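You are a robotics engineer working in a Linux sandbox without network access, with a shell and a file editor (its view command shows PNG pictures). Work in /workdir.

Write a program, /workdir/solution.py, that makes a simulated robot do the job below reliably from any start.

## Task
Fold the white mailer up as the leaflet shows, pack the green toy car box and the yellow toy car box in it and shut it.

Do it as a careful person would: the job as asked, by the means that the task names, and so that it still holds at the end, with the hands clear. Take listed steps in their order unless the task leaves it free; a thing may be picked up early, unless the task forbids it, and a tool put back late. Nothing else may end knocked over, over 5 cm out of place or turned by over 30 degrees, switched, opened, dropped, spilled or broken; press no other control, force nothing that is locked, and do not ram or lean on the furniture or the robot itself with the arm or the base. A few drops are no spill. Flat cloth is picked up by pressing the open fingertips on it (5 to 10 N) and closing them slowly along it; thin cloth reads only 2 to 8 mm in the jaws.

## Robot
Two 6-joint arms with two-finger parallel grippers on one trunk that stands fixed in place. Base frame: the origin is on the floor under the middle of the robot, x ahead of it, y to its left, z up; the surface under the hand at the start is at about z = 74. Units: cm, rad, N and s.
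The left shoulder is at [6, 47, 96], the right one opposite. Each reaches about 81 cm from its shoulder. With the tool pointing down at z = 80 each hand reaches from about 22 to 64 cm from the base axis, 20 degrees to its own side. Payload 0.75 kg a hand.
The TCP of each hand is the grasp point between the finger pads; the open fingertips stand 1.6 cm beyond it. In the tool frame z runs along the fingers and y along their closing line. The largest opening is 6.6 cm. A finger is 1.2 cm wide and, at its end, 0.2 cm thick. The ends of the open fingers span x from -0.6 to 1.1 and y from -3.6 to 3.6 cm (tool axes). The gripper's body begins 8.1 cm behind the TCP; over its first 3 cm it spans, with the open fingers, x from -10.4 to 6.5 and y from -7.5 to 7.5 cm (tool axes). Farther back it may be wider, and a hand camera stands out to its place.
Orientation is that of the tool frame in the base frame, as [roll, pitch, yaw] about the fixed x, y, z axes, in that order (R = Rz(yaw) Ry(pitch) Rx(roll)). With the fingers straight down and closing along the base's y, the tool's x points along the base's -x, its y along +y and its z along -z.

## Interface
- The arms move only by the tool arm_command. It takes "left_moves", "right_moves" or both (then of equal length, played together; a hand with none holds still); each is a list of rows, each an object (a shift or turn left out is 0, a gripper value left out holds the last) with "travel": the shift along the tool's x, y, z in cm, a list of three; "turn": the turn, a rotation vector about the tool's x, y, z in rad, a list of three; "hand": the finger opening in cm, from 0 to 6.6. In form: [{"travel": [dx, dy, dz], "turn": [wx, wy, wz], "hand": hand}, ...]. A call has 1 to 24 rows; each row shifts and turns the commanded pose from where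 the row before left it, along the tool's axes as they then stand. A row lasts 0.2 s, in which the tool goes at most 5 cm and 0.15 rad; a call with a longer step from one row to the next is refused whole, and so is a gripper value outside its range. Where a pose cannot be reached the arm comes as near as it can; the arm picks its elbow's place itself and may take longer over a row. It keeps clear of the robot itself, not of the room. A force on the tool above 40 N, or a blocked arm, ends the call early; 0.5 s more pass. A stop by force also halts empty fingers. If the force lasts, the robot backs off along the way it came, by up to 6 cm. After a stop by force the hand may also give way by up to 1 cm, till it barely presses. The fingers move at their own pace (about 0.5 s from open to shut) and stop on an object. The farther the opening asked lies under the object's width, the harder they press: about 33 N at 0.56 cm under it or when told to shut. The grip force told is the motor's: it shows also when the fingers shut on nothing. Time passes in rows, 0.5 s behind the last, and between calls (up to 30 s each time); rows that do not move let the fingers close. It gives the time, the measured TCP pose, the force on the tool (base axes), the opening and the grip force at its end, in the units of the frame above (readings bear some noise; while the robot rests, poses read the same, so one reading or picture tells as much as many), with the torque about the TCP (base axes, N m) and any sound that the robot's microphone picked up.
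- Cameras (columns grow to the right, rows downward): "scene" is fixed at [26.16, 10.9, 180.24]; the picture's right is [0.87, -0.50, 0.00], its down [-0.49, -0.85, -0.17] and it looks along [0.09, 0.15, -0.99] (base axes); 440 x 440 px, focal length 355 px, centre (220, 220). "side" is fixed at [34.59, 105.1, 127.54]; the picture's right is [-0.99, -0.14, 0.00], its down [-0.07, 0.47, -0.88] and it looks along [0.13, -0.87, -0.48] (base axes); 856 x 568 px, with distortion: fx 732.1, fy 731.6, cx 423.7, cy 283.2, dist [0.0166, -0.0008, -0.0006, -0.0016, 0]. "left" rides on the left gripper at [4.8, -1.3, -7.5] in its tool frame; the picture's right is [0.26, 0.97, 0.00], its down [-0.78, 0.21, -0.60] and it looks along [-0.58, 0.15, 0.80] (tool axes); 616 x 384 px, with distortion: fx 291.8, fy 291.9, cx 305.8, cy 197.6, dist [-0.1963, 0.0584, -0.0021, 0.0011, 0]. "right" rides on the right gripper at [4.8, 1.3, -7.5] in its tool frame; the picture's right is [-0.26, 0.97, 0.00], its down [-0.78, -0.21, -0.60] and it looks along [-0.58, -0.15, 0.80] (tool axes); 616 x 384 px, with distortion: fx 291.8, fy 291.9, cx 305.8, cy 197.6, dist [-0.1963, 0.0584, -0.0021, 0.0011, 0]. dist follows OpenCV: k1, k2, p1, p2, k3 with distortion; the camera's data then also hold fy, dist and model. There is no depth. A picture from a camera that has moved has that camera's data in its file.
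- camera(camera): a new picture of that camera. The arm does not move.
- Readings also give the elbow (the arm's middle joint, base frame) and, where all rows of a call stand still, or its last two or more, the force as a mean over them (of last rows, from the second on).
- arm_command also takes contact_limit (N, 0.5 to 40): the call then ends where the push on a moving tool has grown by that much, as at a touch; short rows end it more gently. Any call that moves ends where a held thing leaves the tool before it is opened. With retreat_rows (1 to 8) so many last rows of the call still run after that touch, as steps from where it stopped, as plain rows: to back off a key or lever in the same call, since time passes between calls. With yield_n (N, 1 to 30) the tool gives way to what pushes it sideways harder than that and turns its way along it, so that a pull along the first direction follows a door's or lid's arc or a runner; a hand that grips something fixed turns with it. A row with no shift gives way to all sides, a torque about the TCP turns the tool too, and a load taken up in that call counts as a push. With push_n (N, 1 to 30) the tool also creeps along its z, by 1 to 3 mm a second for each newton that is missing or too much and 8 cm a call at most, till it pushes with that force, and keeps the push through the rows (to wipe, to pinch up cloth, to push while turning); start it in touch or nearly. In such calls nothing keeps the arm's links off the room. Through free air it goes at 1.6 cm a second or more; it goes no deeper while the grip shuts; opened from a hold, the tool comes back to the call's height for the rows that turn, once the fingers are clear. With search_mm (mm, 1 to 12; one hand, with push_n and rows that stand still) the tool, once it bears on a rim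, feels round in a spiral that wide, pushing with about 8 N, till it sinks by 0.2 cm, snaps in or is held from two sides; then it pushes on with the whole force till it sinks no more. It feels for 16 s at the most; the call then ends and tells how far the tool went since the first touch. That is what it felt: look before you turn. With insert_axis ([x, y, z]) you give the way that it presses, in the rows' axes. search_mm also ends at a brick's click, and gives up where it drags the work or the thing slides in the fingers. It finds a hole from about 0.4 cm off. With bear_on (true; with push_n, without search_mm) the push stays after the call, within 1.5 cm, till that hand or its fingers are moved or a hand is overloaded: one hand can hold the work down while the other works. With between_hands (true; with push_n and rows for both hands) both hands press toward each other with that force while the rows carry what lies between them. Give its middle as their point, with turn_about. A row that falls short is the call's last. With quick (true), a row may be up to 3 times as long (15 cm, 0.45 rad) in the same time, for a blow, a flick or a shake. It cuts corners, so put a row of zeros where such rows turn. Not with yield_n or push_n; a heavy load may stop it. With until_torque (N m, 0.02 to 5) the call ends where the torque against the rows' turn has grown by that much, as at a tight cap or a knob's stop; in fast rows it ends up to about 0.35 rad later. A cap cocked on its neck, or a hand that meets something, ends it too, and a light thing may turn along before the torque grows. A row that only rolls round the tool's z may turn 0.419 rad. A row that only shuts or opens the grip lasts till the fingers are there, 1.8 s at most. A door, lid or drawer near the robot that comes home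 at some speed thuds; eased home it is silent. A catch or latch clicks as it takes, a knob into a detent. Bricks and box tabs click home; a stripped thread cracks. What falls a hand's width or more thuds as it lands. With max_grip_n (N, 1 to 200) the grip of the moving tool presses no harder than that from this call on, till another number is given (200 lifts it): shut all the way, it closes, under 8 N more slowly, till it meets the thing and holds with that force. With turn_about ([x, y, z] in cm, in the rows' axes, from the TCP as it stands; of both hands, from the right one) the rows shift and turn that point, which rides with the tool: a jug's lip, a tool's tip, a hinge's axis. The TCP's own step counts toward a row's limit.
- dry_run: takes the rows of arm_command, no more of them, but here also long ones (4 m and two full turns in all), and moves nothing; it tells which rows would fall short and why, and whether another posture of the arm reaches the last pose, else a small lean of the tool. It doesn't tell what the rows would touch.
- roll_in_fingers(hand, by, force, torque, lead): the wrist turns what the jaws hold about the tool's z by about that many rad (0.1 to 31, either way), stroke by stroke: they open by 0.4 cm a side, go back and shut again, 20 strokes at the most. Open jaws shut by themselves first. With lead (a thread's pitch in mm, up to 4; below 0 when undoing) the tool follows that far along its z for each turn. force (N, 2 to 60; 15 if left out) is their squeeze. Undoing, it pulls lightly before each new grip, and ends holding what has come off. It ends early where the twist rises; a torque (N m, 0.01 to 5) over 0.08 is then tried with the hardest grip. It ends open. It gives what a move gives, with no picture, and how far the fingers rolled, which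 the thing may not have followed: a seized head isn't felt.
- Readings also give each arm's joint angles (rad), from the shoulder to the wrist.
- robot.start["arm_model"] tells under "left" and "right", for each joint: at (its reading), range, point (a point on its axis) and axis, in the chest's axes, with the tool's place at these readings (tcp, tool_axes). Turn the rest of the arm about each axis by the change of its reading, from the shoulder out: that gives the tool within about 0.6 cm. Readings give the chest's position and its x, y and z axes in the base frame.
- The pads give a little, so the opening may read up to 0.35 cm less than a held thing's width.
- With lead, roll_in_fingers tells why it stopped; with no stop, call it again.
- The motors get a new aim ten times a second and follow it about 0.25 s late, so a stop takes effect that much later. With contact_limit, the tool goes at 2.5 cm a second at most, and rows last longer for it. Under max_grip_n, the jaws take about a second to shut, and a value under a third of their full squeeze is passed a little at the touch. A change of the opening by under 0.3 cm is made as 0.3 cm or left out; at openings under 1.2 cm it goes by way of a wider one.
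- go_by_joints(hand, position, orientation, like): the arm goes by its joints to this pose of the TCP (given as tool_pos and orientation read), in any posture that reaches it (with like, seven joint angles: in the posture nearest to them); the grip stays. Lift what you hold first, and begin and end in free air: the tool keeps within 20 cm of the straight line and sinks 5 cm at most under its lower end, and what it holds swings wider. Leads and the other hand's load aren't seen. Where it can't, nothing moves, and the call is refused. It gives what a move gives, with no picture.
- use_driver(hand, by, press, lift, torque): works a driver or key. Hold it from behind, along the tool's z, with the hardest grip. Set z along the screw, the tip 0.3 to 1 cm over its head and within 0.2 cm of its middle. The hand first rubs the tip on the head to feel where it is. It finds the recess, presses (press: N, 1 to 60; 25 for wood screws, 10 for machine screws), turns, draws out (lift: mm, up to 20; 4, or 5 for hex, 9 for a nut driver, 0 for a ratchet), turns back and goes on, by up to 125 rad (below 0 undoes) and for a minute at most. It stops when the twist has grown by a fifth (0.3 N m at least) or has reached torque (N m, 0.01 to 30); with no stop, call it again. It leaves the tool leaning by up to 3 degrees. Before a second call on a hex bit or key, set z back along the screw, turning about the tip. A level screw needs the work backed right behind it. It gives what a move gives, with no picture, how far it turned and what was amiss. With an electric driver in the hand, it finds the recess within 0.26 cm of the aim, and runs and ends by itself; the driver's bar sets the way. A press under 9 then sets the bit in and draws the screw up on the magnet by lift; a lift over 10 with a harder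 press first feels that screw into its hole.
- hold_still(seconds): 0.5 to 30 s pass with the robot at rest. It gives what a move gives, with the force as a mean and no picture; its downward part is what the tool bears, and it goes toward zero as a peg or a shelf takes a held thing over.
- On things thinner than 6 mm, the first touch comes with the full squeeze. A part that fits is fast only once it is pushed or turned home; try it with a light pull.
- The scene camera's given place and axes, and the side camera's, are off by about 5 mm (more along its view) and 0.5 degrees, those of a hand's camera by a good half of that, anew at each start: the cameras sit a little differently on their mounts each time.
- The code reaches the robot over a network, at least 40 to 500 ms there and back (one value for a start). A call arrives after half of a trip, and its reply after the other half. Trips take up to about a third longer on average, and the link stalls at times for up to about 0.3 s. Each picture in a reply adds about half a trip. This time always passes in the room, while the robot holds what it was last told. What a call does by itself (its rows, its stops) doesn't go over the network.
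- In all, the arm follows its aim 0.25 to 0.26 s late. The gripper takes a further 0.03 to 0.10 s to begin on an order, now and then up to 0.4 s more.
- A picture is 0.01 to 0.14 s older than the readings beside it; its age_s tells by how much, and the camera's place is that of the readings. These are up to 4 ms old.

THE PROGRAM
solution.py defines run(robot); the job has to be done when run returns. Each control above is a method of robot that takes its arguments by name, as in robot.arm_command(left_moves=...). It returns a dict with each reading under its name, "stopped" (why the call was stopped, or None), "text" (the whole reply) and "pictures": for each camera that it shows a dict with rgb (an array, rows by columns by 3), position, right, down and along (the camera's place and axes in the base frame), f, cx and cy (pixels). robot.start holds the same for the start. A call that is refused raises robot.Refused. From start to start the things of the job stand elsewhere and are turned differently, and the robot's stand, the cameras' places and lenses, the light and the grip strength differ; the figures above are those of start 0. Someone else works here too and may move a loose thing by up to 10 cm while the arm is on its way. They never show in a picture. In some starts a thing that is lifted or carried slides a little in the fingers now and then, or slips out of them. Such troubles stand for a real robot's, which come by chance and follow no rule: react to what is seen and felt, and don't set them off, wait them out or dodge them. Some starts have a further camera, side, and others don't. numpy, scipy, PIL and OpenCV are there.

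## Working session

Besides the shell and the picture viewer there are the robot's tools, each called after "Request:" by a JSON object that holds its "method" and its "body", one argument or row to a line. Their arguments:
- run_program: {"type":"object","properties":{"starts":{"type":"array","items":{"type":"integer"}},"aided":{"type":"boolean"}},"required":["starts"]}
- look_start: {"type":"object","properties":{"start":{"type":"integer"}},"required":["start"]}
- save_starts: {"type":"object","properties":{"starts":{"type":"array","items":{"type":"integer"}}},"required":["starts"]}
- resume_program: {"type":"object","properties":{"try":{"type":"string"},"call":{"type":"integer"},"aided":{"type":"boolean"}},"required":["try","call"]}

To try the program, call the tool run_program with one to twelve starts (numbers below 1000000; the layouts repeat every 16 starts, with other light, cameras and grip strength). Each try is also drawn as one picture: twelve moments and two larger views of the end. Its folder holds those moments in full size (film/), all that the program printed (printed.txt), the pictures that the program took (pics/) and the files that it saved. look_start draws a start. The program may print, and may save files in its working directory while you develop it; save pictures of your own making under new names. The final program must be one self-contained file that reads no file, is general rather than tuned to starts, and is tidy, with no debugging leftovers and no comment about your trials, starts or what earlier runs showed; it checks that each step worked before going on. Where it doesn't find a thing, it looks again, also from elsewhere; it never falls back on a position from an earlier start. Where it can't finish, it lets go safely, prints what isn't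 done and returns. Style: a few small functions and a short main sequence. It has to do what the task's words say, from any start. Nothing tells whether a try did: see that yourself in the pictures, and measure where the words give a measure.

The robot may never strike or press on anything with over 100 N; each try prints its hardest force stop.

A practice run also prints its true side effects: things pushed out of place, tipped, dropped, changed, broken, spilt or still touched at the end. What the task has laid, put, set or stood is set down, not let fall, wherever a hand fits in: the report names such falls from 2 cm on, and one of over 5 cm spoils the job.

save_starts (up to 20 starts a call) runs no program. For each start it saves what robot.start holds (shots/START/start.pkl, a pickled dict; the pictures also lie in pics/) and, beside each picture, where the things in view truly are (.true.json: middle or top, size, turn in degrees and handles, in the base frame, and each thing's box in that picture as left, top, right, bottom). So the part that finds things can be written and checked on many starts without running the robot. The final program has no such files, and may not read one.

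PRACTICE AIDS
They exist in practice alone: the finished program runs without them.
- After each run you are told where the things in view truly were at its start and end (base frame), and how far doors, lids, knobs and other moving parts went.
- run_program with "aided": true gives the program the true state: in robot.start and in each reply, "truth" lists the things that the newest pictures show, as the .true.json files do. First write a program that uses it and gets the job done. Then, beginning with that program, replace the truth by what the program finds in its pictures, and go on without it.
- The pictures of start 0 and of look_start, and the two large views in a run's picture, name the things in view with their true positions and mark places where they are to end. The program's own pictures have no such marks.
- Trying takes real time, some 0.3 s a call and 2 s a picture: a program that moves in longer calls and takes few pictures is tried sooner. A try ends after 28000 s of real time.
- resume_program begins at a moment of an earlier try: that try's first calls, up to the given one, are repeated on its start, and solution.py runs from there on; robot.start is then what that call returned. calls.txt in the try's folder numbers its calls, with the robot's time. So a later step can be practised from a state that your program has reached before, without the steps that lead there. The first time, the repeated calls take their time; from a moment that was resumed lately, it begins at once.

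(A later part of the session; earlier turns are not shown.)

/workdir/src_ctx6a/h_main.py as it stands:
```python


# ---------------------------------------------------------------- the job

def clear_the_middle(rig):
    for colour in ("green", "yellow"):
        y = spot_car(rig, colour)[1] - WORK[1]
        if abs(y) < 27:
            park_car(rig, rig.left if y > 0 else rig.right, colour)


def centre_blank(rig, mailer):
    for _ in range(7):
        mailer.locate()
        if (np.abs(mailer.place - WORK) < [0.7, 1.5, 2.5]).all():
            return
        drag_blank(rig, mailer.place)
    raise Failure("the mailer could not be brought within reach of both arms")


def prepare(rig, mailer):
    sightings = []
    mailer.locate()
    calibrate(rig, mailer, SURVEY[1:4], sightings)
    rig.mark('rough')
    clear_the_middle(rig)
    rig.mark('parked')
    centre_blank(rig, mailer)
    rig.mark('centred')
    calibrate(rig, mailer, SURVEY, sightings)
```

```bash
cd /workdir && wc -l src/*.py && cat src/a_core.py
```

```text
  396 src/a_core.py
   46 src/b_model.py
  276 src/c_sight.py
  188 src/d_mailer.py
  329 src/e_fold.py
  160 src/f_pack.py
  111 src/g_lid.py
  252 src/h_main.py
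 1758 total
"""Fold the white mailer, pack the two toy car boxes in it and shut it."""
import re
from collections import namedtuple
from contextlib import suppress
from copy import copy
from functools import partial

import cv2
import numpy as np
from scipy.ndimage import gaussian_filter, map_coordinates
from scipy.optimize import least_squares
from scipy.spatial.distance import cdist
from scipy.spatial.transform import Rotation

TABLE = 74.0
X, Y, Z = np.eye(3)


class Failure(Exception):
    """A step that could not be done."""


# ---------------------------------------------------------------- geometry

def unit(v):
    return np.asarray(v, float) / np.linalg.norm(v)


def turn(axis, degrees):
    return cv2.Rodrigues(np.asarray(axis, float) * np.radians(degrees))[0]


def rotvec(R):
    return Rotation.from_matrix(R).as_rotvec()


def spin(vector):
    return cv2.Rodrigues(np.asarray(vector, float))[0]


def aim(fingers, camera):
    """Tool axes with the fingers along one direction and the hand's camera toward another."""
    z = unit(fingers)
    y = unit(np.cross(z, camera))
    return np.column_stack([np.cross(y, z), y, z])


def camera_axes(picture):
    return Rotation.from_matrix(np.column_stack([picture[key] for key in ("right", "down", "along")])).as_matrix()


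class Frame:
    """Axes on the table: u to the mailer's right, v to its back, w up; `side` -1 mirrors u."""

    def __init__(self, x, y, yaw, side=1):
        self.place, self.side = np.array([x, y, yaw], float), side
        self.origin = np.array([x, y, TABLE])
        self.axes = turn(Z, yaw) @ np.diag([side, 1.0, 1.0])

    def __call__(self, point):
        return self.origin + np.asarray(point, float) @ self.axes.T

    def local(self, point):
        return (point - self.origin) @ self.axes

    def seen_by(self, arm):
        """The same axes with u pointing to that arm's side."""
        return Frame(*self.place, arm.side)

    def pose(self, point, fingers, camera, grip=0.0, finger=None, force=None):
        """Fingertips at a point; with `finger`, the one that lies that way is put there."""
        R = aim(self.axes @ fingers, self.axes @ camera)
        tip = self(point)
        if finger is not None:
            tip = tip - R[:, 1] * np.sign(R[:, 1] @ self.axes @ finger) * grip / 2
        return Pose(tip, R, grip, None if force is None else self.axes @ force)


def down(lean, toward=0.0):
    """Direction of fingers whose hand leans by `lean` degrees, to u (toward = 0) or to v (90)."""
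    return -turn(Z, toward) @ turn(Y, lean) @ Z


# ---------------------------------------------------------------- arms

SHOULDER = np.array([6.0, -47.0, 96.0])
JOINT_AXES = [Z, Y, Y, Z, Y, Z]
LINKS = np.array([[0, 0, 0], [5.955, 0, 30], [0, 0, 30], [0, 0, 0], [0, 0, 0], [0, 0, 19.97]])
JOINT_LOW = np.array([-3.054, -1.815, 0.035, -3.054, -1.833, -3.054])
JOINT_HIGH = np.array([3.054, 1.222, 3.107, 3.054, 2.199, 3.054])
POSTURE = np.array([0.8, 0.5, 1.2, 0, 1.5, 0])          # the wrist's usual branch
STIFFNESS = np.array([85, 300, 250, 30, 66, 20.0])      # N m / rad
SAG = np.radians([0, 2.35, 1.4, 3, 5, 0])               # per unit of gravity load
FRICTION = np.radians([0.22, 0, 0.3, 0.13, 0.15, 0.25])
LOAD_FRICTION = np.radians([0, 1.3, 1.0, 0, 0, 0])
TIP = 1.6                                               # fingertips beyond the TCP
OPEN = 6.6
FINGER = np.array([[x * k, y, z] for k in (1, -1) for x, y, z in [   # corners, from the tip of its pad
    (0.6, 0, 0), (0.6, 0.25, 0), (2.9, 0.4, -6.3), (2.9, 2.7, -6.3), (2, 0.6, -9.3), (2, 2.7, -9.3)]])
PALM = np.array([[x, y * k, z] for k in (1, -1) for x, y, z in [     # corners, from the fingertips
    (1.8, 7.5, -9.3), (-1.8, 7.5, -9.3), (1.8, 7.5, -12), (-1.8, 7.5, -12), (6.5, 2.5, -8.8), (6.5, 2.5, -11.2),
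    (-10.4, 2.3, -11), (-10.4, 2.3, -15.5), (-6, 2.3, -11)]])
CUBE = np.array([[x, y, z] for x in (1, -1) for y in (1, -1) for z in (1, -1)])
PLATFORM = 16.9, 83.0                                   # face and top of the robot's own base

# Fingertips, tool axes, opening and the push wanted there; with a posture, the way there goes by the joints.
Pose = namedtuple("Pose", "tip R grip force posture", defaults=(None, None, None))


def chain(q):
    """TCP pose of the right arm, with the place and axis of each joint."""
    p, R, places, axes = SHOULDER, np.eye(3), [], []
    for angle, axis, link in zip(q, JOINT_AXES, LINKS):
        places.append(p)
        axes.append(R @ axis)
        R = R @ spin(axis * angle)
        p = p + R @ link
    return p, R, np.array(places), np.array(axes)


def solve_chain(p, R, near):
    """Joint angles of the right arm for a TCP pose, in the posture nearest to `near`."""
    wrist = p - R @ LINKS[5] - SHOULDER
    upper, fore, kink = np.linalg.norm(LINKS[1]), LINKS[2, 2], np.arctan2(LINKS[1, 0], LINKS[1, 2])
    bend = np.arccos(np.clip((wrist @ wrist - upper ** 2 - fore ** 2) / (2 * upper * fore), -1, 1))
    waist = np.arctan2(wrist[1], wrist[0])
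    lift = np.arctan2(np.hypot(*wrist[:2]), wrist[2]) - np.arctan2(fore * np.sin(bend), upper + fore * np.cos(bend))
    W = (spin(Z * waist) @ spin(Y * (lift + bend))).T @ R
    roll, pitch, twist = np.arctan2(W[1, 2], W[0, 2]), np.arccos(np.clip(W[2, 2], -1, 1)), np.arctan2(W[2, 1], -W[2, 0])
    options = [np.array([waist, lift - kink, bend + kink, roll + k * np.pi, pitch * (1 - 2 * k), twist + k * np.pi])
               for k in (0, 1)]
    options = [near + (q - near + np.pi) % (2 * np.pi) - np.pi for q in options]
    return min(options, key=lambda q: np.abs(q - near) @ [0, 0, 0, 1, 3, 0.3])


class Arm:
    """One arm: where its fingertips truly are, and what to command to bring them somewhere.

    The left arm is the mirror image of the right one. `offset` holds the errors of the joint
    readings; sag, friction and the wanted push are fed forward through the joints' stiffness.
    """

    def __init__(self, name, reply):
        self.name = name
        self.side = 1 if name == "right" else -1
        self.mirror = np.diag([1.0, self.side, 1.0])
        self.home = np.array([36, 5 - 22 * self.side, TABLE + 14])
        self.offset = np.zeros(6)
        self.mount = np.zeros(6)
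        self.bias = np.zeros(6)
        self.slip = np.zeros(6)
        self.push = np.zeros(3)
        self.read(reply)
        self.resync()
        (p, R), picture = self.read_pose, reply["pictures"][name]
        self.lens_axes, self.lens_place = R.T @ camera_axes(picture), R.T @ (picture["position"] - p)

    def forward(self, q):
        p, R = chain(q)[:2]
        return self.mirror @ p, self.mirror @ R @ self.mirror

    def inverse(self, p, R, near):
        return solve_chain(self.mirror @ p, self.mirror @ R @ self.mirror, near)

    def read(self, reply):
        get = lambda key: np.array(reply[f"{self.name}_{key}"], float)
        self.read_pose = get("tool_pos"), Rotation.from_euler("xyz", get("orientation")).as_matrix()
        self.q = np.delete(get("joint angles"), 2)
        exact = self.inverse(*self.read_pose, self.q)
        if np.abs(exact - self.q).max() < 0.01:
            self.q = exact
        self.force, self.moment = get("contact_force"), get("moment")
        self.width, self.squeeze = float(get("width")), float(get("gripper_force"))

    def true_pose(self, q):
        p, R = self.forward(q + self.offset)
        return Pose(p + TIP * R[:, 2], R)

    @property
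    def now(self):
        return self.true_pose(self.q)

    @property
    def goal(self):
        return self.true_pose(self.aimed)

    def lens(self, q):
        """Axes and place of the hand's camera."""
        p, R = self.forward(q + self.offset)
        return R @ spin(self.mount[:3]) @ self.lens_axes, p + R @ (self.lens_place + self.mount[3:])

    def hulls(self):
        """Corners of the arm's parts: both fingers, then the rest."""
        (tip, R), joints = self.now[:2], chain(self.q + self.offset)[2] @ self.mirror
        fingers = [tip + (FINGER + self.width / 2 * Y) * [1, k, 1] @ R.T for k in (1, -1)]
        line = [*joints[1:4], tip - 12 * R[:, 2]]
        return fingers + [tip + PALM @ R.T] + [np.r_[a + 3.3 * CUBE, b + 3.3 * CUBE] for a, b in zip(line, line[1:])]

    @property
    def posture(self):
        """The branch that the wrist is in now."""
        return self.aimed * [1, 1, 1, 0.9, 1, 0]

    def joints_for(self, pose, near):
        return self.inverse(pose.tip - TIP * pose.R[:, 2], pose.R, near + self.offset) - self.offset

    def lead(self, q, slip, push):
        """How far the command has to run ahead of the joints."""
        p, R, places, axes = chain(q)
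        lever = lambda point: np.cross(axes, point - places)
        joint = np.arange(6)
        load = -(0.5 * (joint < 2) * lever(places[2])[:, 2] + (joint < 3) * lever(places[3])[:, 2]
                 + np.cross(axes, R @ [-1, 0, 9])[:, 2]) / 100
        torque = lever(p + TIP * R[:, 2]) @ (self.mirror @ push) / 100
        return -SAG * load + slip * (FRICTION + LOAD_FRICTION * np.abs(load)) + torque / STIFFNESS

    def resync(self):
        """Estimate the commanded pose from the readings, as needed after a stopped call."""
        p, R, places, axes = chain(self.q)
        torque = np.cross(axes, p - places) @ (self.mirror @ self.force) / 100
        torque += axes @ (self.side * self.mirror @ self.moment)
        self.aimed, self.slip, self.bias, self.push = self.q, np.zeros(6), np.zeros(6), np.zeros(3)
        self.command = self.q + self.lead(self.q, self.slip, self.push) - torque / STIFFNESS

    def learn(self):
        """In free air, take up what is left between aim and reading."""
        rest = self.command - self.q - self.lead(self.q, self.slip, self.push)
        if np.abs(rest).max() > 0.03:
            self.resync()
        else:
            self.bias, self.aimed = rest, self.q

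    def rows_needed(self, last, goal, speed):
        (q, _, push), start = last, self.true_pose(last[0])
        rows = [np.linalg.norm(goal.tip - start.tip) / (0.2 * speed), np.linalg.norm(rotvec(start.R.T @ goal.R)) / 0.1,
                np.linalg.norm(push - (0 if goal.force is None else goal.force)) / max(5, speed - 10)]
        if goal.posture is not None:
            rows.append(np.abs(self.joints_for(goal, goal.posture) - q) @ [14, 14, 12, 7.5, 7.5, 7.5])
        return max(1, int(np.ceil(max(rows) - 1e-6)))

    def leg(self, last, goal, count):
        """Joint angles, opening and push for `count` rows from the last ones to a pose."""
        (q0, _, push0), start = last, self.true_pose(last[0])
        push1 = np.zeros(3) if goal.force is None else np.asarray(goal.force, float)
        q, swing, track = q0, rotvec(start.R.T @ goal.R), []
        for t in np.arange(1, count + 1) / count:
            if goal.posture is None:
                q = self.joints_for(Pose(start.tip + t * (goal.tip - start.tip), start.R @ spin(t * swing)), q)
            else:
                q = q0 + t * (self.joints_for(goal, goal.posture) - q0)
            if 2.98 < abs(q[5]) < 3.2:
                q[5] = np.sign(q[5]) * 2.98
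            if not within_reach(q):
                raise Failure(f"the {self.name} arm cannot reach {goal.tip.round()}")
            track.append((q, goal.grip, push0 + t * (push1 - push0)))
        return track

    def row(self, q, grip, push):
        """The next row of arm_command, which brings the joints to q."""
        self.slip = np.clip(self.slip + (q - self.aimed) / 0.0015, -1, 1)
        p0, R0 = self.forward(self.command)
        self.aimed, self.push = q, push
        p1, R1 = self.forward(q + self.bias + self.lead(q, self.slip, push))
        shift, swing = p1 - p0, rotvec(R0.T @ R1)
        share = 1 / max(1, np.linalg.norm(shift) / 4.9, np.linalg.norm(swing) / 0.147)
        self.command = self.inverse(p0 + share * shift, R0 @ spin(share * swing), q)
        row = {"travel": (share * R0.T @ shift).tolist(), "turn": (share * swing).tolist()}
        return row if grip is None else dict(row, hand=float(grip))


def within_reach(q, margin=0.05):
    return bool((q > JOINT_LOW + margin).all() and (q < JOINT_HIGH - margin).all() and q[2] > 0.4)


def clear_of_platform(pose):
    corners = pose.tip + np.r_[PALM, FINGER + 3.3 * Y, -FINGER * [1, 1, -1] - 3.3 * Y] @ pose.R.T
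    return bool(((corners[:, 0] > PLATFORM[0] + 2) | (corners[:, 2] > PLATFORM[1] + 3.5)).all())


class Rig:
    """Both arms of the robot, moved by way points of their true fingertips."""

    def __init__(self, robot):
        self.robot = robot
        self.left, self.right = Arm("left", robot.start), Arm("right", robot.start)
        self.arms = self.left, self.right
        scene = robot.start["pictures"]["scene"]
        self.scene_pose = camera_axes(scene), np.array(scene["position"], float)
        self.reply, self.clicks = robot.start, 0

    def move(self, ways, speed=15.0, go_on=lambda: True):
        """Move each arm of `ways` through its poses, the arms keeping step.

        Card that slides off a finger reads as a lost grip and stops the call, so a way is resumed a few times.
        """
        ways, patience = {arm: [way] if isinstance(way, Pose) else list(way) for arm, way in ways.items()}, 4
        while True:
            tracks, legs = self.plan(ways, speed)
            row = self.play(tracks)
            if row is None:
                return
            short = "out of reach" in self.reply["text"]
            if short and all(np.linalg.norm(arm.now.tip - way[-1].tip) < 0.8 for arm, way in ways.items()):
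                return
            patience -= 1 if "left the tool" in self.reply["text"] else 2
            if patience < 0 or not go_on():
                raise Failure(f"a move was cut short ({self.reply['stopped'] or 'out of reach'})")
            ways = {arm: way[min(legs[row] + short, len(way) - 1):] for arm, way in ways.items()}

    def plan(self, ways, speed):
        """Joint angles, opening and push of each arm for each row, and the way point that each row heads for."""
        tracks, legs = {arm: [(arm.aimed, None, arm.push)] for arm in ways}, []
        for k in range(max(map(len, ways.values()))):
            goals = {arm: way[min(k, len(way) - 1)] for arm, way in ways.items()}
            count = max(arm.rows_needed(tracks[arm][-1], goal, speed) for arm, goal in goals.items())
            legs += [k] * count
            for arm, goal in goals.items():
                tracks[arm] += arm.leg(tracks[arm][-1], goal, count)
        return {arm: track[1:] for arm, track in tracks.items()}, legs

    def play(self, tracks):
        """Send the tracks; gives the row at which they were stopped, or None."""
        for start in range(0, len(next(iter(tracks.values()))), 24):
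            moves = {f"{arm.name}_moves": [arm.row(*step) for step in track[start:start + 24]]
                     for arm, track in tracks.items()}
            if not self.send(tracks, **moves):
                row = re.search(r"in row (\d+)|: row (\d+)", self.reply["text"])
                return start + (max(int(row[1] or row[2]) - 1, 0) if row else 0)
        return None

    def send(self, arms, **arguments):
        """One call of arm_command; False if it ended early."""
        try:
            reply = self.robot.arm_command(**arguments)
        except self.robot.Refused as refusal:
            for arm in arms:
                arm.resync()
            raise Failure(f"a move was refused ({refusal})") from refusal
        for arm in self.arms:
            arm.read(reply)
        self.reply, self.clicks = reply, self.clicks + str(reply.get("heard")).count("click")
        whole = not reply["stopped"] and "out of reach" not in reply["text"]
        for arm in () if whole else self.arms:
            arm.resync()
        return whole

    def swing(self, poses):
        """Go by the joints to poses in free air."""
        self.move({arm: pose._replace(posture=POSTURE) for arm, pose in poses.items()})

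    def travel(self, poses, clear=12.0, exact=True, before_descent=None):
        """Rise to `clear` above the table, go over to the poses and come down; wide turns are made at the side."""
        high = lambda pose: Pose(np.r_[pose.tip[:2], max(pose.tip[2], TABLE + clear)], pose.R, pose.grip)
        low = {arm: high(arm.goal) for arm in poses if arm.goal.tip[2] < TABLE + clear - 0.3}
        if low:
            self.move(low)
        turning = [arm for arm, pose in poses.items() if np.abs(arm.joints_for(pose, POSTURE) - arm.aimed).max() > 0.8]
        if turning:
            self.move({arm: Pose(arm.home, arm.goal.R, posture=arm.posture) for arm in turning})
            self.swing({arm: Pose(arm.home, poses[arm].R, poses[arm].grip) for arm in turning})
        self.swing({arm: high(pose) for arm, pose in poses.items()})
        for arm in poses:
            arm.learn()
        if before_descent:
            before_descent()
        if exact:
            self.move(poses)
            self.settle(poses, 0.25)

    def settle(self, poses, tolerance=0.12):
        """Move to poses in free air and correct until the fingertips are there."""
        for _ in range(3):
            poses = {arm: pose for arm, pose in poses.items() if np.linalg.norm(arm.now.tip - pose.tip) > tolerance}
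            if not poses:
                break
            for arm in poses:
                arm.learn()
            self.move(poses)

    def insist(self, arm, pose):
        """Against a load, aim beyond a pose by what the fingertips fell short."""
        extra = np.zeros(3)
        for _ in range(2):
            extra = np.clip(extra + pose.tip - arm.now.tip, -1.5, 1.5)
            if self.play(self.plan({arm: [pose._replace(tip=pose.tip + extra)]}, 3)[0]) is not None:
                break

    def grip(self, arm, width, squeeze=200):
        self.send([arm], **{f"{arm.name}_moves": [{"hand": float(width)}]}, max_grip_n=squeeze)

    def look(self, arm=None):
        """A new view from a hand's camera, or from the scene camera."""
        name = arm.name if arm else "scene"
        picture = self.robot.camera(camera=name)["pictures"][name]
        hulls = [hull for other in self.arms for hull in other.hulls()[:2 if other is arm else None]]
        return View(picture, *(arm.lens(arm.q) if arm else self.scene_pose), hulls)
```

```bash
cd /workdir && cat src/f_pack.py src/h_main.py
```

```text
# ---------------------------------------------------------------- the toy car boxes

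CAR_GRIP, CAR_HOLD = 8.0, 0.6                           # squeeze, and the fingertips' height over its bottom
PACKING_LEAN = 18                                       # keeps the hand clear of the upright lid
LOOKOUTS = (50, [-Y]), (50, [-X]), (33, [-X]), (24, [X])


class Grasp(namedtuple("Grasp", "x y heading lean")):
    """Jaws across a toy car box: the hand's camera is toward `heading`, and the hand leans away from it."""

    def pose(self, height, grip=None):
        return Frame(self.x, self.y, self.heading).pose(height * Z, down(self.lean, 180), X, grip)

    def twist(self, arm):
        """The heading from 0 to 360 degrees, counted from where the wrist's range ends."""
        x, y = np.array(self[:2]) - (arm.mirror @ SHOULDER)[:2]
        return (self.heading - np.degrees(np.arctan2(y, x))) % 360

    def twisted(self, arm, twist):
        return self._replace(heading=self.heading + twist - self.twist(arm))


def choose_grasp(arm, place):
    """A way to take a toy car box that the arm reaches: if it can be, the one in which it is packed; or None."""
    easy = lambda q: within_reach(q, 0.12) and q[2] > 0.5 and q[4] > 0.2
    for lean in (PACKING_LEAN, -18, 34, -34):
        grasps = [Grasp(*place[:2], place[2] + angle, lean) for angle in (0, 180)]
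        for grasp in sorted(grasps, key=lambda grasp: -arm.side * grasp.twist(arm)):
            poses = [grasp.pose(height) for height in (CAR_HOLD, 3.5, 9)]
            if all(easy(arm.joints_for(pose, POSTURE)) and clear_of_platform(pose) for pose in poses):
                return grasp
    return None


def draw_nearer(rig, arm, place):
    """Slide a toy car box toward the middle of the arm's reach, with shut fingers resting on it."""
    x, y = place[:2] - (arm.mirror @ SHOULDER)[:2]
    frame, lean = Frame(*place[:2], np.degrees(np.arctan2(y, x))), ramp(np.hypot(x, y), [40, 62], [0, 35])
    top, shift = frame.pose(CAR[2] * Z, down(lean, 180), -X), 8 * unit((arm.home - frame.origin) * [1, 1, 0])
    rig.travel({arm: top._replace(tip=top.tip + Z)}, clear=8)
    way = [(0, -6 * Z), (shift, shift / 4 - 6 * Z), (shift, None), (shift + 7 * Z, None)]
    rig.move({arm: [top._replace(tip=top.tip + step, force=force) for step, force in way]}, speed=4)


def spot_car(rig, colour):
    """Look for a toy car box from above, then with the hands' cameras from several places."""
    for lookout in (None, *LOOKOUTS):
        if lookout:
            rig.travel({arm: Pose(arm.home + 10 * Z, arm.goal.R) for arm in rig.arms})
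            stand_clear(rig, *lookout)
        for arm in (None, *rig.arms):
            place = find_car(rig.look(arm), colour)
            if place is not None:
                return place
    raise Failure(f"the {colour} toy car box was not found")


def nearer_arm(rig, place):
    return rig.left if place[1] > WORK[1] else rig.right


def holds_car(arm):
    return abs(arm.width - CAR[1] + 0.1) < 0.45 and arm.squeeze > 2


def pick_car(rig, arm, colour, place):
    """Take a toy car box, looking at it again just before the fingers go down; gives the grasp."""
    for clear in (9, 3.5, 3.5, 3.5, 3.5):
        grasp = choose_grasp(arm, place)
        if grasp is None:
            draw_nearer(rig, arm, place)
            break
        rig.travel({arm: grasp.pose(3.5, OPEN)}, clear)
        place = find_car(rig.look(arm), colour)
        if place is None:
            break
        askew = (place[2] - grasp.heading + 90) % 180 - 90
        if np.linalg.norm(place[:2] - grasp[:2]) > 0.8 or abs(askew) > 5:
            continue
        grasp = Grasp(*place[:2], grasp.heading + askew, grasp.lean)
        rig.move({arm: [grasp.pose(2.5), grasp.pose(CAR_HOLD)]}, speed=5)
        rig.settle({arm: grasp.pose(CAR_HOLD)}, 0.2)
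        rig.grip(arm, 0, CAR_GRIP)
        if holds_car(arm):
            return grasp
        let_go_of_car(rig, arm)
    raise Failure(f"the {colour} toy car box was not picked up")


def let_go_of_car(rig, arm, opening=OPEN):
    rig.grip(arm, opening)
    rig.move({arm: Pose(arm.goal.tip + 3 * Z, arm.goal.R)}, speed=6)


def carry(rig, arm, way, speed):
    rig.move({arm: way}, speed, go_on=lambda: holds_car(arm))
    if not holds_car(arm):
        raise Failure("the toy car box slipped out of the fingers")


def carry_low(rig, arm, start, end):
    """Carry a toy car box level and just off the table, making a wide turn in free room beside the mailer."""
    first, last = start.twist(arm), end.twist(arm)
    via = Grasp(38.5, WORK[1] - 29 * arm.side, 0, start.lean)
    stages = [start, via.twisted(arm, first), via.twisted(arm, last), end] if abs(last - first) > 50 else [start, end]
    carry(rig, arm, start.pose(2.5), 5)
    carry(rig, arm, [Grasp(*row[:2], 0, start.lean).twisted(arm, row[2]).pose(2.5) for a, b in zip(stages, stages[1:])
                     for row in np.linspace([*a[:2], a.twist(arm)], [*b[:2], b.twist(arm)], 4)[1:]], 10)


def set_down(rig, arm, grasp, floor, opening=OPEN):
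    rig.move({arm: grasp.pose(floor + CAR_HOLD + 1)}, speed=5)
    rig.move({arm: grasp.pose(floor + CAR_HOLD - 0.1)._replace(force=-Z)}, speed=2)
    let_go_of_car(rig, arm, opening)


def put_aside(rig, arm, grasp):
    """Lay the held toy car box where it is out of the way and easy to take again."""
    aside = Grasp(51, WORK[1] - 30 * arm.side, 180 * (grasp.lean < 0) - 10 * arm.side, grasp.lean)
    carry_low(rig, arm, grasp, aside)
    set_down(rig, arm, aside, 0)
    rig.move({arm: aside.pose(16)})


def packing_grasp(mailer, arm, u, v):
    return Grasp(*mailer.frame.seen_by(arm)([u, v, 0])[:2], mailer.place[2] + 90, PACKING_LEAN)


def look_inside(mailer, arm):
    """Note which toy car boxes show on the mailer's floor."""
    rig, at = mailer.rig, partial(packing_grasp, mailer, arm)
    rig.move({arm: at(0, 0).pose(9, OPEN)}, speed=10)
    view = rig.look(arm)
    mailer.contents |= {colour for colour in COLOURS if paint_inside(view, colour, mailer.frame) > 3}
    rig.move({arm: at(17, -2).pose(12)}, speed=10)


def pack_car(mailer, colour):
    """Lay a toy car box in its own half of the mailer, allowing for where it sits in the fingers."""
    rig, place = mailer.rig, spot_car(mailer.rig, colour)
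    arm = nearer_arm(rig, place)
    at, half = partial(packing_grasp, mailer, arm), arm.side * (-1 if colour == "green" else 1)
    over = [at(u, v).pose(8.5) for u, v in ((15, -1), (6, -0.3), (2.55 * half, 0.3))]
    grasp = pick_car(rig, arm, colour, place)
    if grasp.lean != PACKING_LEAN:
        return put_aside(rig, arm, grasp)
    carry_low(rig, arm, grasp, at(18, -2))
    mailer.confirm()
    carry(rig, arm, over, 10)
    rig.settle({arm: over[-1]})
    seen = find_car(rig.look(arm), colour, arm.now.tip[2] - TABLE - CAR_HOLD)
    ahead = np.inf if seen is None else (np.r_[seen[:2], 0] - arm.now.tip) @ mailer.frame.axes[:, 1]
    if abs(ahead) > 1.5:
        carry(rig, arm, over[1::-1] + [at(24, -2).pose(8.5)], 10)
        return set_down(rig, arm, at(24, -2), 0)
    set_down(rig, arm, at(2.55 * half, 0.45 - ahead), CARD, 4.7)
    rig.move({arm: at(2.55 * half, 0).pose(9, 5)}, speed=10)
    look_inside(mailer, arm)


# ---------------------------------------------------------------- the steps

# `act` gets the number of earlier attempts; `check` looks whether the step is done.
Step = namedtuple("Step", "name act check attempts", defaults=(4,))
ENDS = {"front": -1, "back": 1}


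def sweep(name, low, high, step):
    return [{name: angle} for angle in range(low, high + 1, step)]


WALLS = sweep("back wall", 51, 99, 3), sweep("front wall", 52, 104, 4)
FRONT_EARS = sweep("left front ear", -48, 24, 6), sweep("right front ear", -48, 24, 6)
ERECT = {"front wall": 90, "back wall": 89, "lid": 0}


def centre(mailer, place, slack):
    """Bring the mailer back to where the next step can reach it; the lid gives, so it is drawn a little too far."""
    for play in (1, 1, 1.2, 1.5):
        if mailer.lies_at(place, play * np.array(slack)):
            return
        arm = nearer_arm(mailer.rig, mailer.place + 5 * Y)
        if max(mailer.angle("left outer wall"), mailer.angle("right outer wall")) < 10:
            drag_blank(mailer, place)
        elif mailer.angle("tuck") > 20:
            slide_by_wall(mailer, arm, place)
        else:
            take_lid(mailer, arm)
            leave_lid(mailer, arm, place + np.clip(place - mailer.place, -1, 1) * X)
        mailer.inspect({}, *WALLS if mailer.angle("back wall") >= 50 else ())
    raise Failure("the mailer could not be brought back within reach")


def survey_step(mailer, poses, sightings):
    def act(_):
        mailer.locate()
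        calibrate(mailer.rig, mailer, poses, sightings)
        surveyed.append(poses)

    surveyed = []
    return Step("find the mailer and check the arms against it", act, lambda: bool(surveyed), 2)


def parking_step(rig, colour):
    in_the_way = lambda place: abs(place[1] - WORK[1]) < 27

    def act(_):
        place = spot_car(rig, colour)
        if in_the_way(place):
            arm = nearer_arm(rig, place)
            put_aside(rig, arm, pick_car(rig, arm, colour, place))

    return Step(f"move the {colour} toy car box out of the way", act, lambda: not in_the_way(spot_car(rig, colour)), 6)


def fetching_step(mailer):
    def check():
        mailer.locate()
        return mailer.lies_at(WORK, [0.7, 1.5, 2.5])

    def act(attempt):
        if attempt or not check():
            drag_blank(mailer, WORK)

    return Step("bring the mailer within reach of both arms", act, check, 8)


def wall_step(mailer, end, fold, least, *scans):
    def act(_):
        centre(mailer, WORK + [0.3, 0, 0], [1.3, 2, 4])
        fold(mailer)

    def check():
        mailer.inspect({f"{end} wall": 82}, sweep(f"{end} wall", 0, 105, 3), *scans)
        return mailer.angle(f"{end} wall") > least

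    return Step(f"fold the {end} wall up", act, check, 14)


def ears_step(mailer, arm, other):
    ears = {f"{arm.name} {end} ear": sign for end, sign in ENDS.items()}

    def act(_):
        centre(mailer, *STANDING)
        holder = hold_inside(mailer, other)
        for name, end in ears.items():
            if mailer.angle(name) < 78:
                fold_ear(mailer.rig, arm, holder, end)
        holder.leave()

    def check():
        mailer.inspect(dict.fromkeys(ears, 93), *WALLS, *(sweep(name, -35, 115, 5) for name in ears))
        return min(map(mailer.angle, ears)) >= 78

    return Step(f"fold the {arm.name} ears in", act, check)


def side_shapes(arm, outers, rolls):
    return [dict(zip(side_parts(arm), (outer, roll / 2, roll / 2))) for outer in outers for roll in rolls]


def side_parts(arm):
    return [f"{arm.name} {part}" for part in ("outer wall", "wall top", "inner wall")]


def raising_step(mailer, arm, other):
    def act(attempt):
        centre(mailer, *STANDING)
        holder = hold_inside(mailer, other)
        raise_side(mailer.rig, arm, holder, attempt)
        holder.leave()

    def check():
        raised = side_shapes(arm, [26], [18])[0]
        mailer.inspect(raised, side_shapes(arm, [0], [0]) + side_shapes(arm, range(4, 37, 2), range(10, 27, 4)), *WALLS)
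        return mailer.angle(f"{arm.name} outer wall") > 15

    return Step(f"raise the {arm.name} side flap", act, check)


def locking_step(mailer, arm, other):
    rig, parts = mailer.rig, side_parts(arm)

    def act(_):
        centre(mailer, *STANDING)
        holder, side = WallHolder(mailer, other), mailer.frame.seen_by(arm)
        roll_side(rig, arm, holder, mailer.angle(parts[0]) > 38)
        holder.leave()
        take_lid(mailer, other, look=False)
        press_side(rig, arm, side, close_side(rig, arm, side))
        leave_lid(mailer, other, WORK)

    def check():
        locked = dict.fromkeys(parts, 90)
        mailer.inspect(locked, [locked] + side_shapes(arm, range(15, 76, 10), range(20, 121, 20)), *WALLS)
        return min(map(mailer.angle, parts)) > 80

    return Step(f"fold the {arm.name} side wall up and lock it", act, check)


def packing_step(mailer, colour):
    rig = mailer.rig

    def act(attempt):
        centre(mailer, WORK, [1.3, 1.5, 3])
        if attempt:
            beside = packing_grasp(mailer, rig.left, 17, -2).pose(12, OPEN)
            rig.travel({rig.left: beside}, before_descent=mailer.confirm)
            look_inside(mailer, rig.left)
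        if colour not in mailer.contents:
            pack_car(mailer, colour)

    def check():
        mailer.inspect(ERECT)
        return colour in mailer.contents

    return Step(f"pack the {colour} toy car box", act, check, 7)


def wing_step(mailer, arm, other, place):
    name = f"{arm.name} wing"

    def act(attempt):
        centre(mailer, WORK, [1.5, 1.8, 4])
        fold_wing(mailer, arm, other, 164 + 2 * attempt)
        leave_lid(mailer, other, place)

    def check():
        mailer.inspect({**ERECT, name: 90}, sweep("lid", -12, 12, 3), sweep(name, 0, 120, 4))
        return mailer.angle(name) > 83

    return Step(f"fold the lid's {name} in", act, check)


def shutting_step(mailer):
    rig = mailer.rig

    def act(_):
        if mailer.angle("lid") < 20:
            centre(mailer, SHUTTING, [1.6, 1.5, 3])
        stop = Backstop(mailer, rig.left)
        if max(mailer.angle("lid"), mailer.angle("tuck")) < 20:
            crease_tuck(rig, rig.right, stop)
            mailer.folds.update(lid=3.0, tuck=52.0)
        shut_lid(rig, rig.right, stop, np.clip(mailer.angle("lid"), 0, 60), np.clip(mailer.angle("tuck"), 35, 66))

    def check():
        mailer.inspect({**ERECT, "lid": 90, "tuck": 90}, sweep("lid", -6, 93, 3), sweep("tuck", 0, 110, 5))
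        return mailer.angle("lid") > 84

    return Step("shut the lid", act, check)


def plan_job(mailer):
    """The steps in the leaflet's order."""
    rig, sightings = mailer.rig, []
    left, right = rig.arms
    return [
        survey_step(mailer, SURVEY[1:4], sightings),
        *(parking_step(rig, colour) for colour in COLOURS),
        fetching_step(mailer),
        survey_step(mailer, SURVEY, sightings),
        wall_step(mailer, "front", fold_front_wall, 79, *FRONT_EARS),
        wall_step(mailer, "back", fold_back_wall, 64, WALLS[1]),
        ears_step(mailer, right, left), ears_step(mailer, left, right),
        raising_step(mailer, right, left), locking_step(mailer, right, left),
        raising_step(mailer, left, right), locking_step(mailer, left, right),
        *(packing_step(mailer, colour) for colour in COLOURS),
        wing_step(mailer, left, right, WORK), wing_step(mailer, right, left, SHUTTING - 0.6 * X),
        shutting_step(mailer),
    ]


def back_off(rig):
    """Let go of whatever the hands hold and draw them back; a toy car box is set down first."""
    for arm in sorted(rig.arms, key=lambda arm: arm.now.tip[2]):
        loaded = holds_car(arm)
        with suppress(Failure):
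            if loaded:
                tip, R = arm.now[:2]
                rig.move({arm: Pose(np.r_[tip[:2], TABLE + CAR_HOLD + 0.1], R)}, speed=4)
        with suppress(Failure):
            rig.grip(arm, min(arm.width + 1.5, OPEN) if loaded or arm.width < 0.1 else OPEN)
            tip, R = arm.now[:2]
            rig.move({arm: [Pose(tip - 7 * R[:, 2] + rise * Z, R) for rise in (0.5, 3)]}, speed=8)


def carry_out(rig, step):
    for attempt in range(step.attempts):
        try:
            step.act(attempt)
        except Failure as trouble:
            print(f"{step.name}: {trouble}")
            back_off(rig)
        if step.check():
            return
    raise Failure(f"no success in {step.attempts} attempts")


def run(robot):
    rig = Rig(robot)
    todo = plan_job(Mailer(rig))
    try:
        while todo:
            carry_out(rig, todo[0])
            todo.pop(0)
        print("The mailer is folded, packed and shut.")
    except Failure as trouble:
        back_off(rig)
        print(f"Stopped: {trouble}. Not done: {'; '.join(step.name for step in todo)}.")
```

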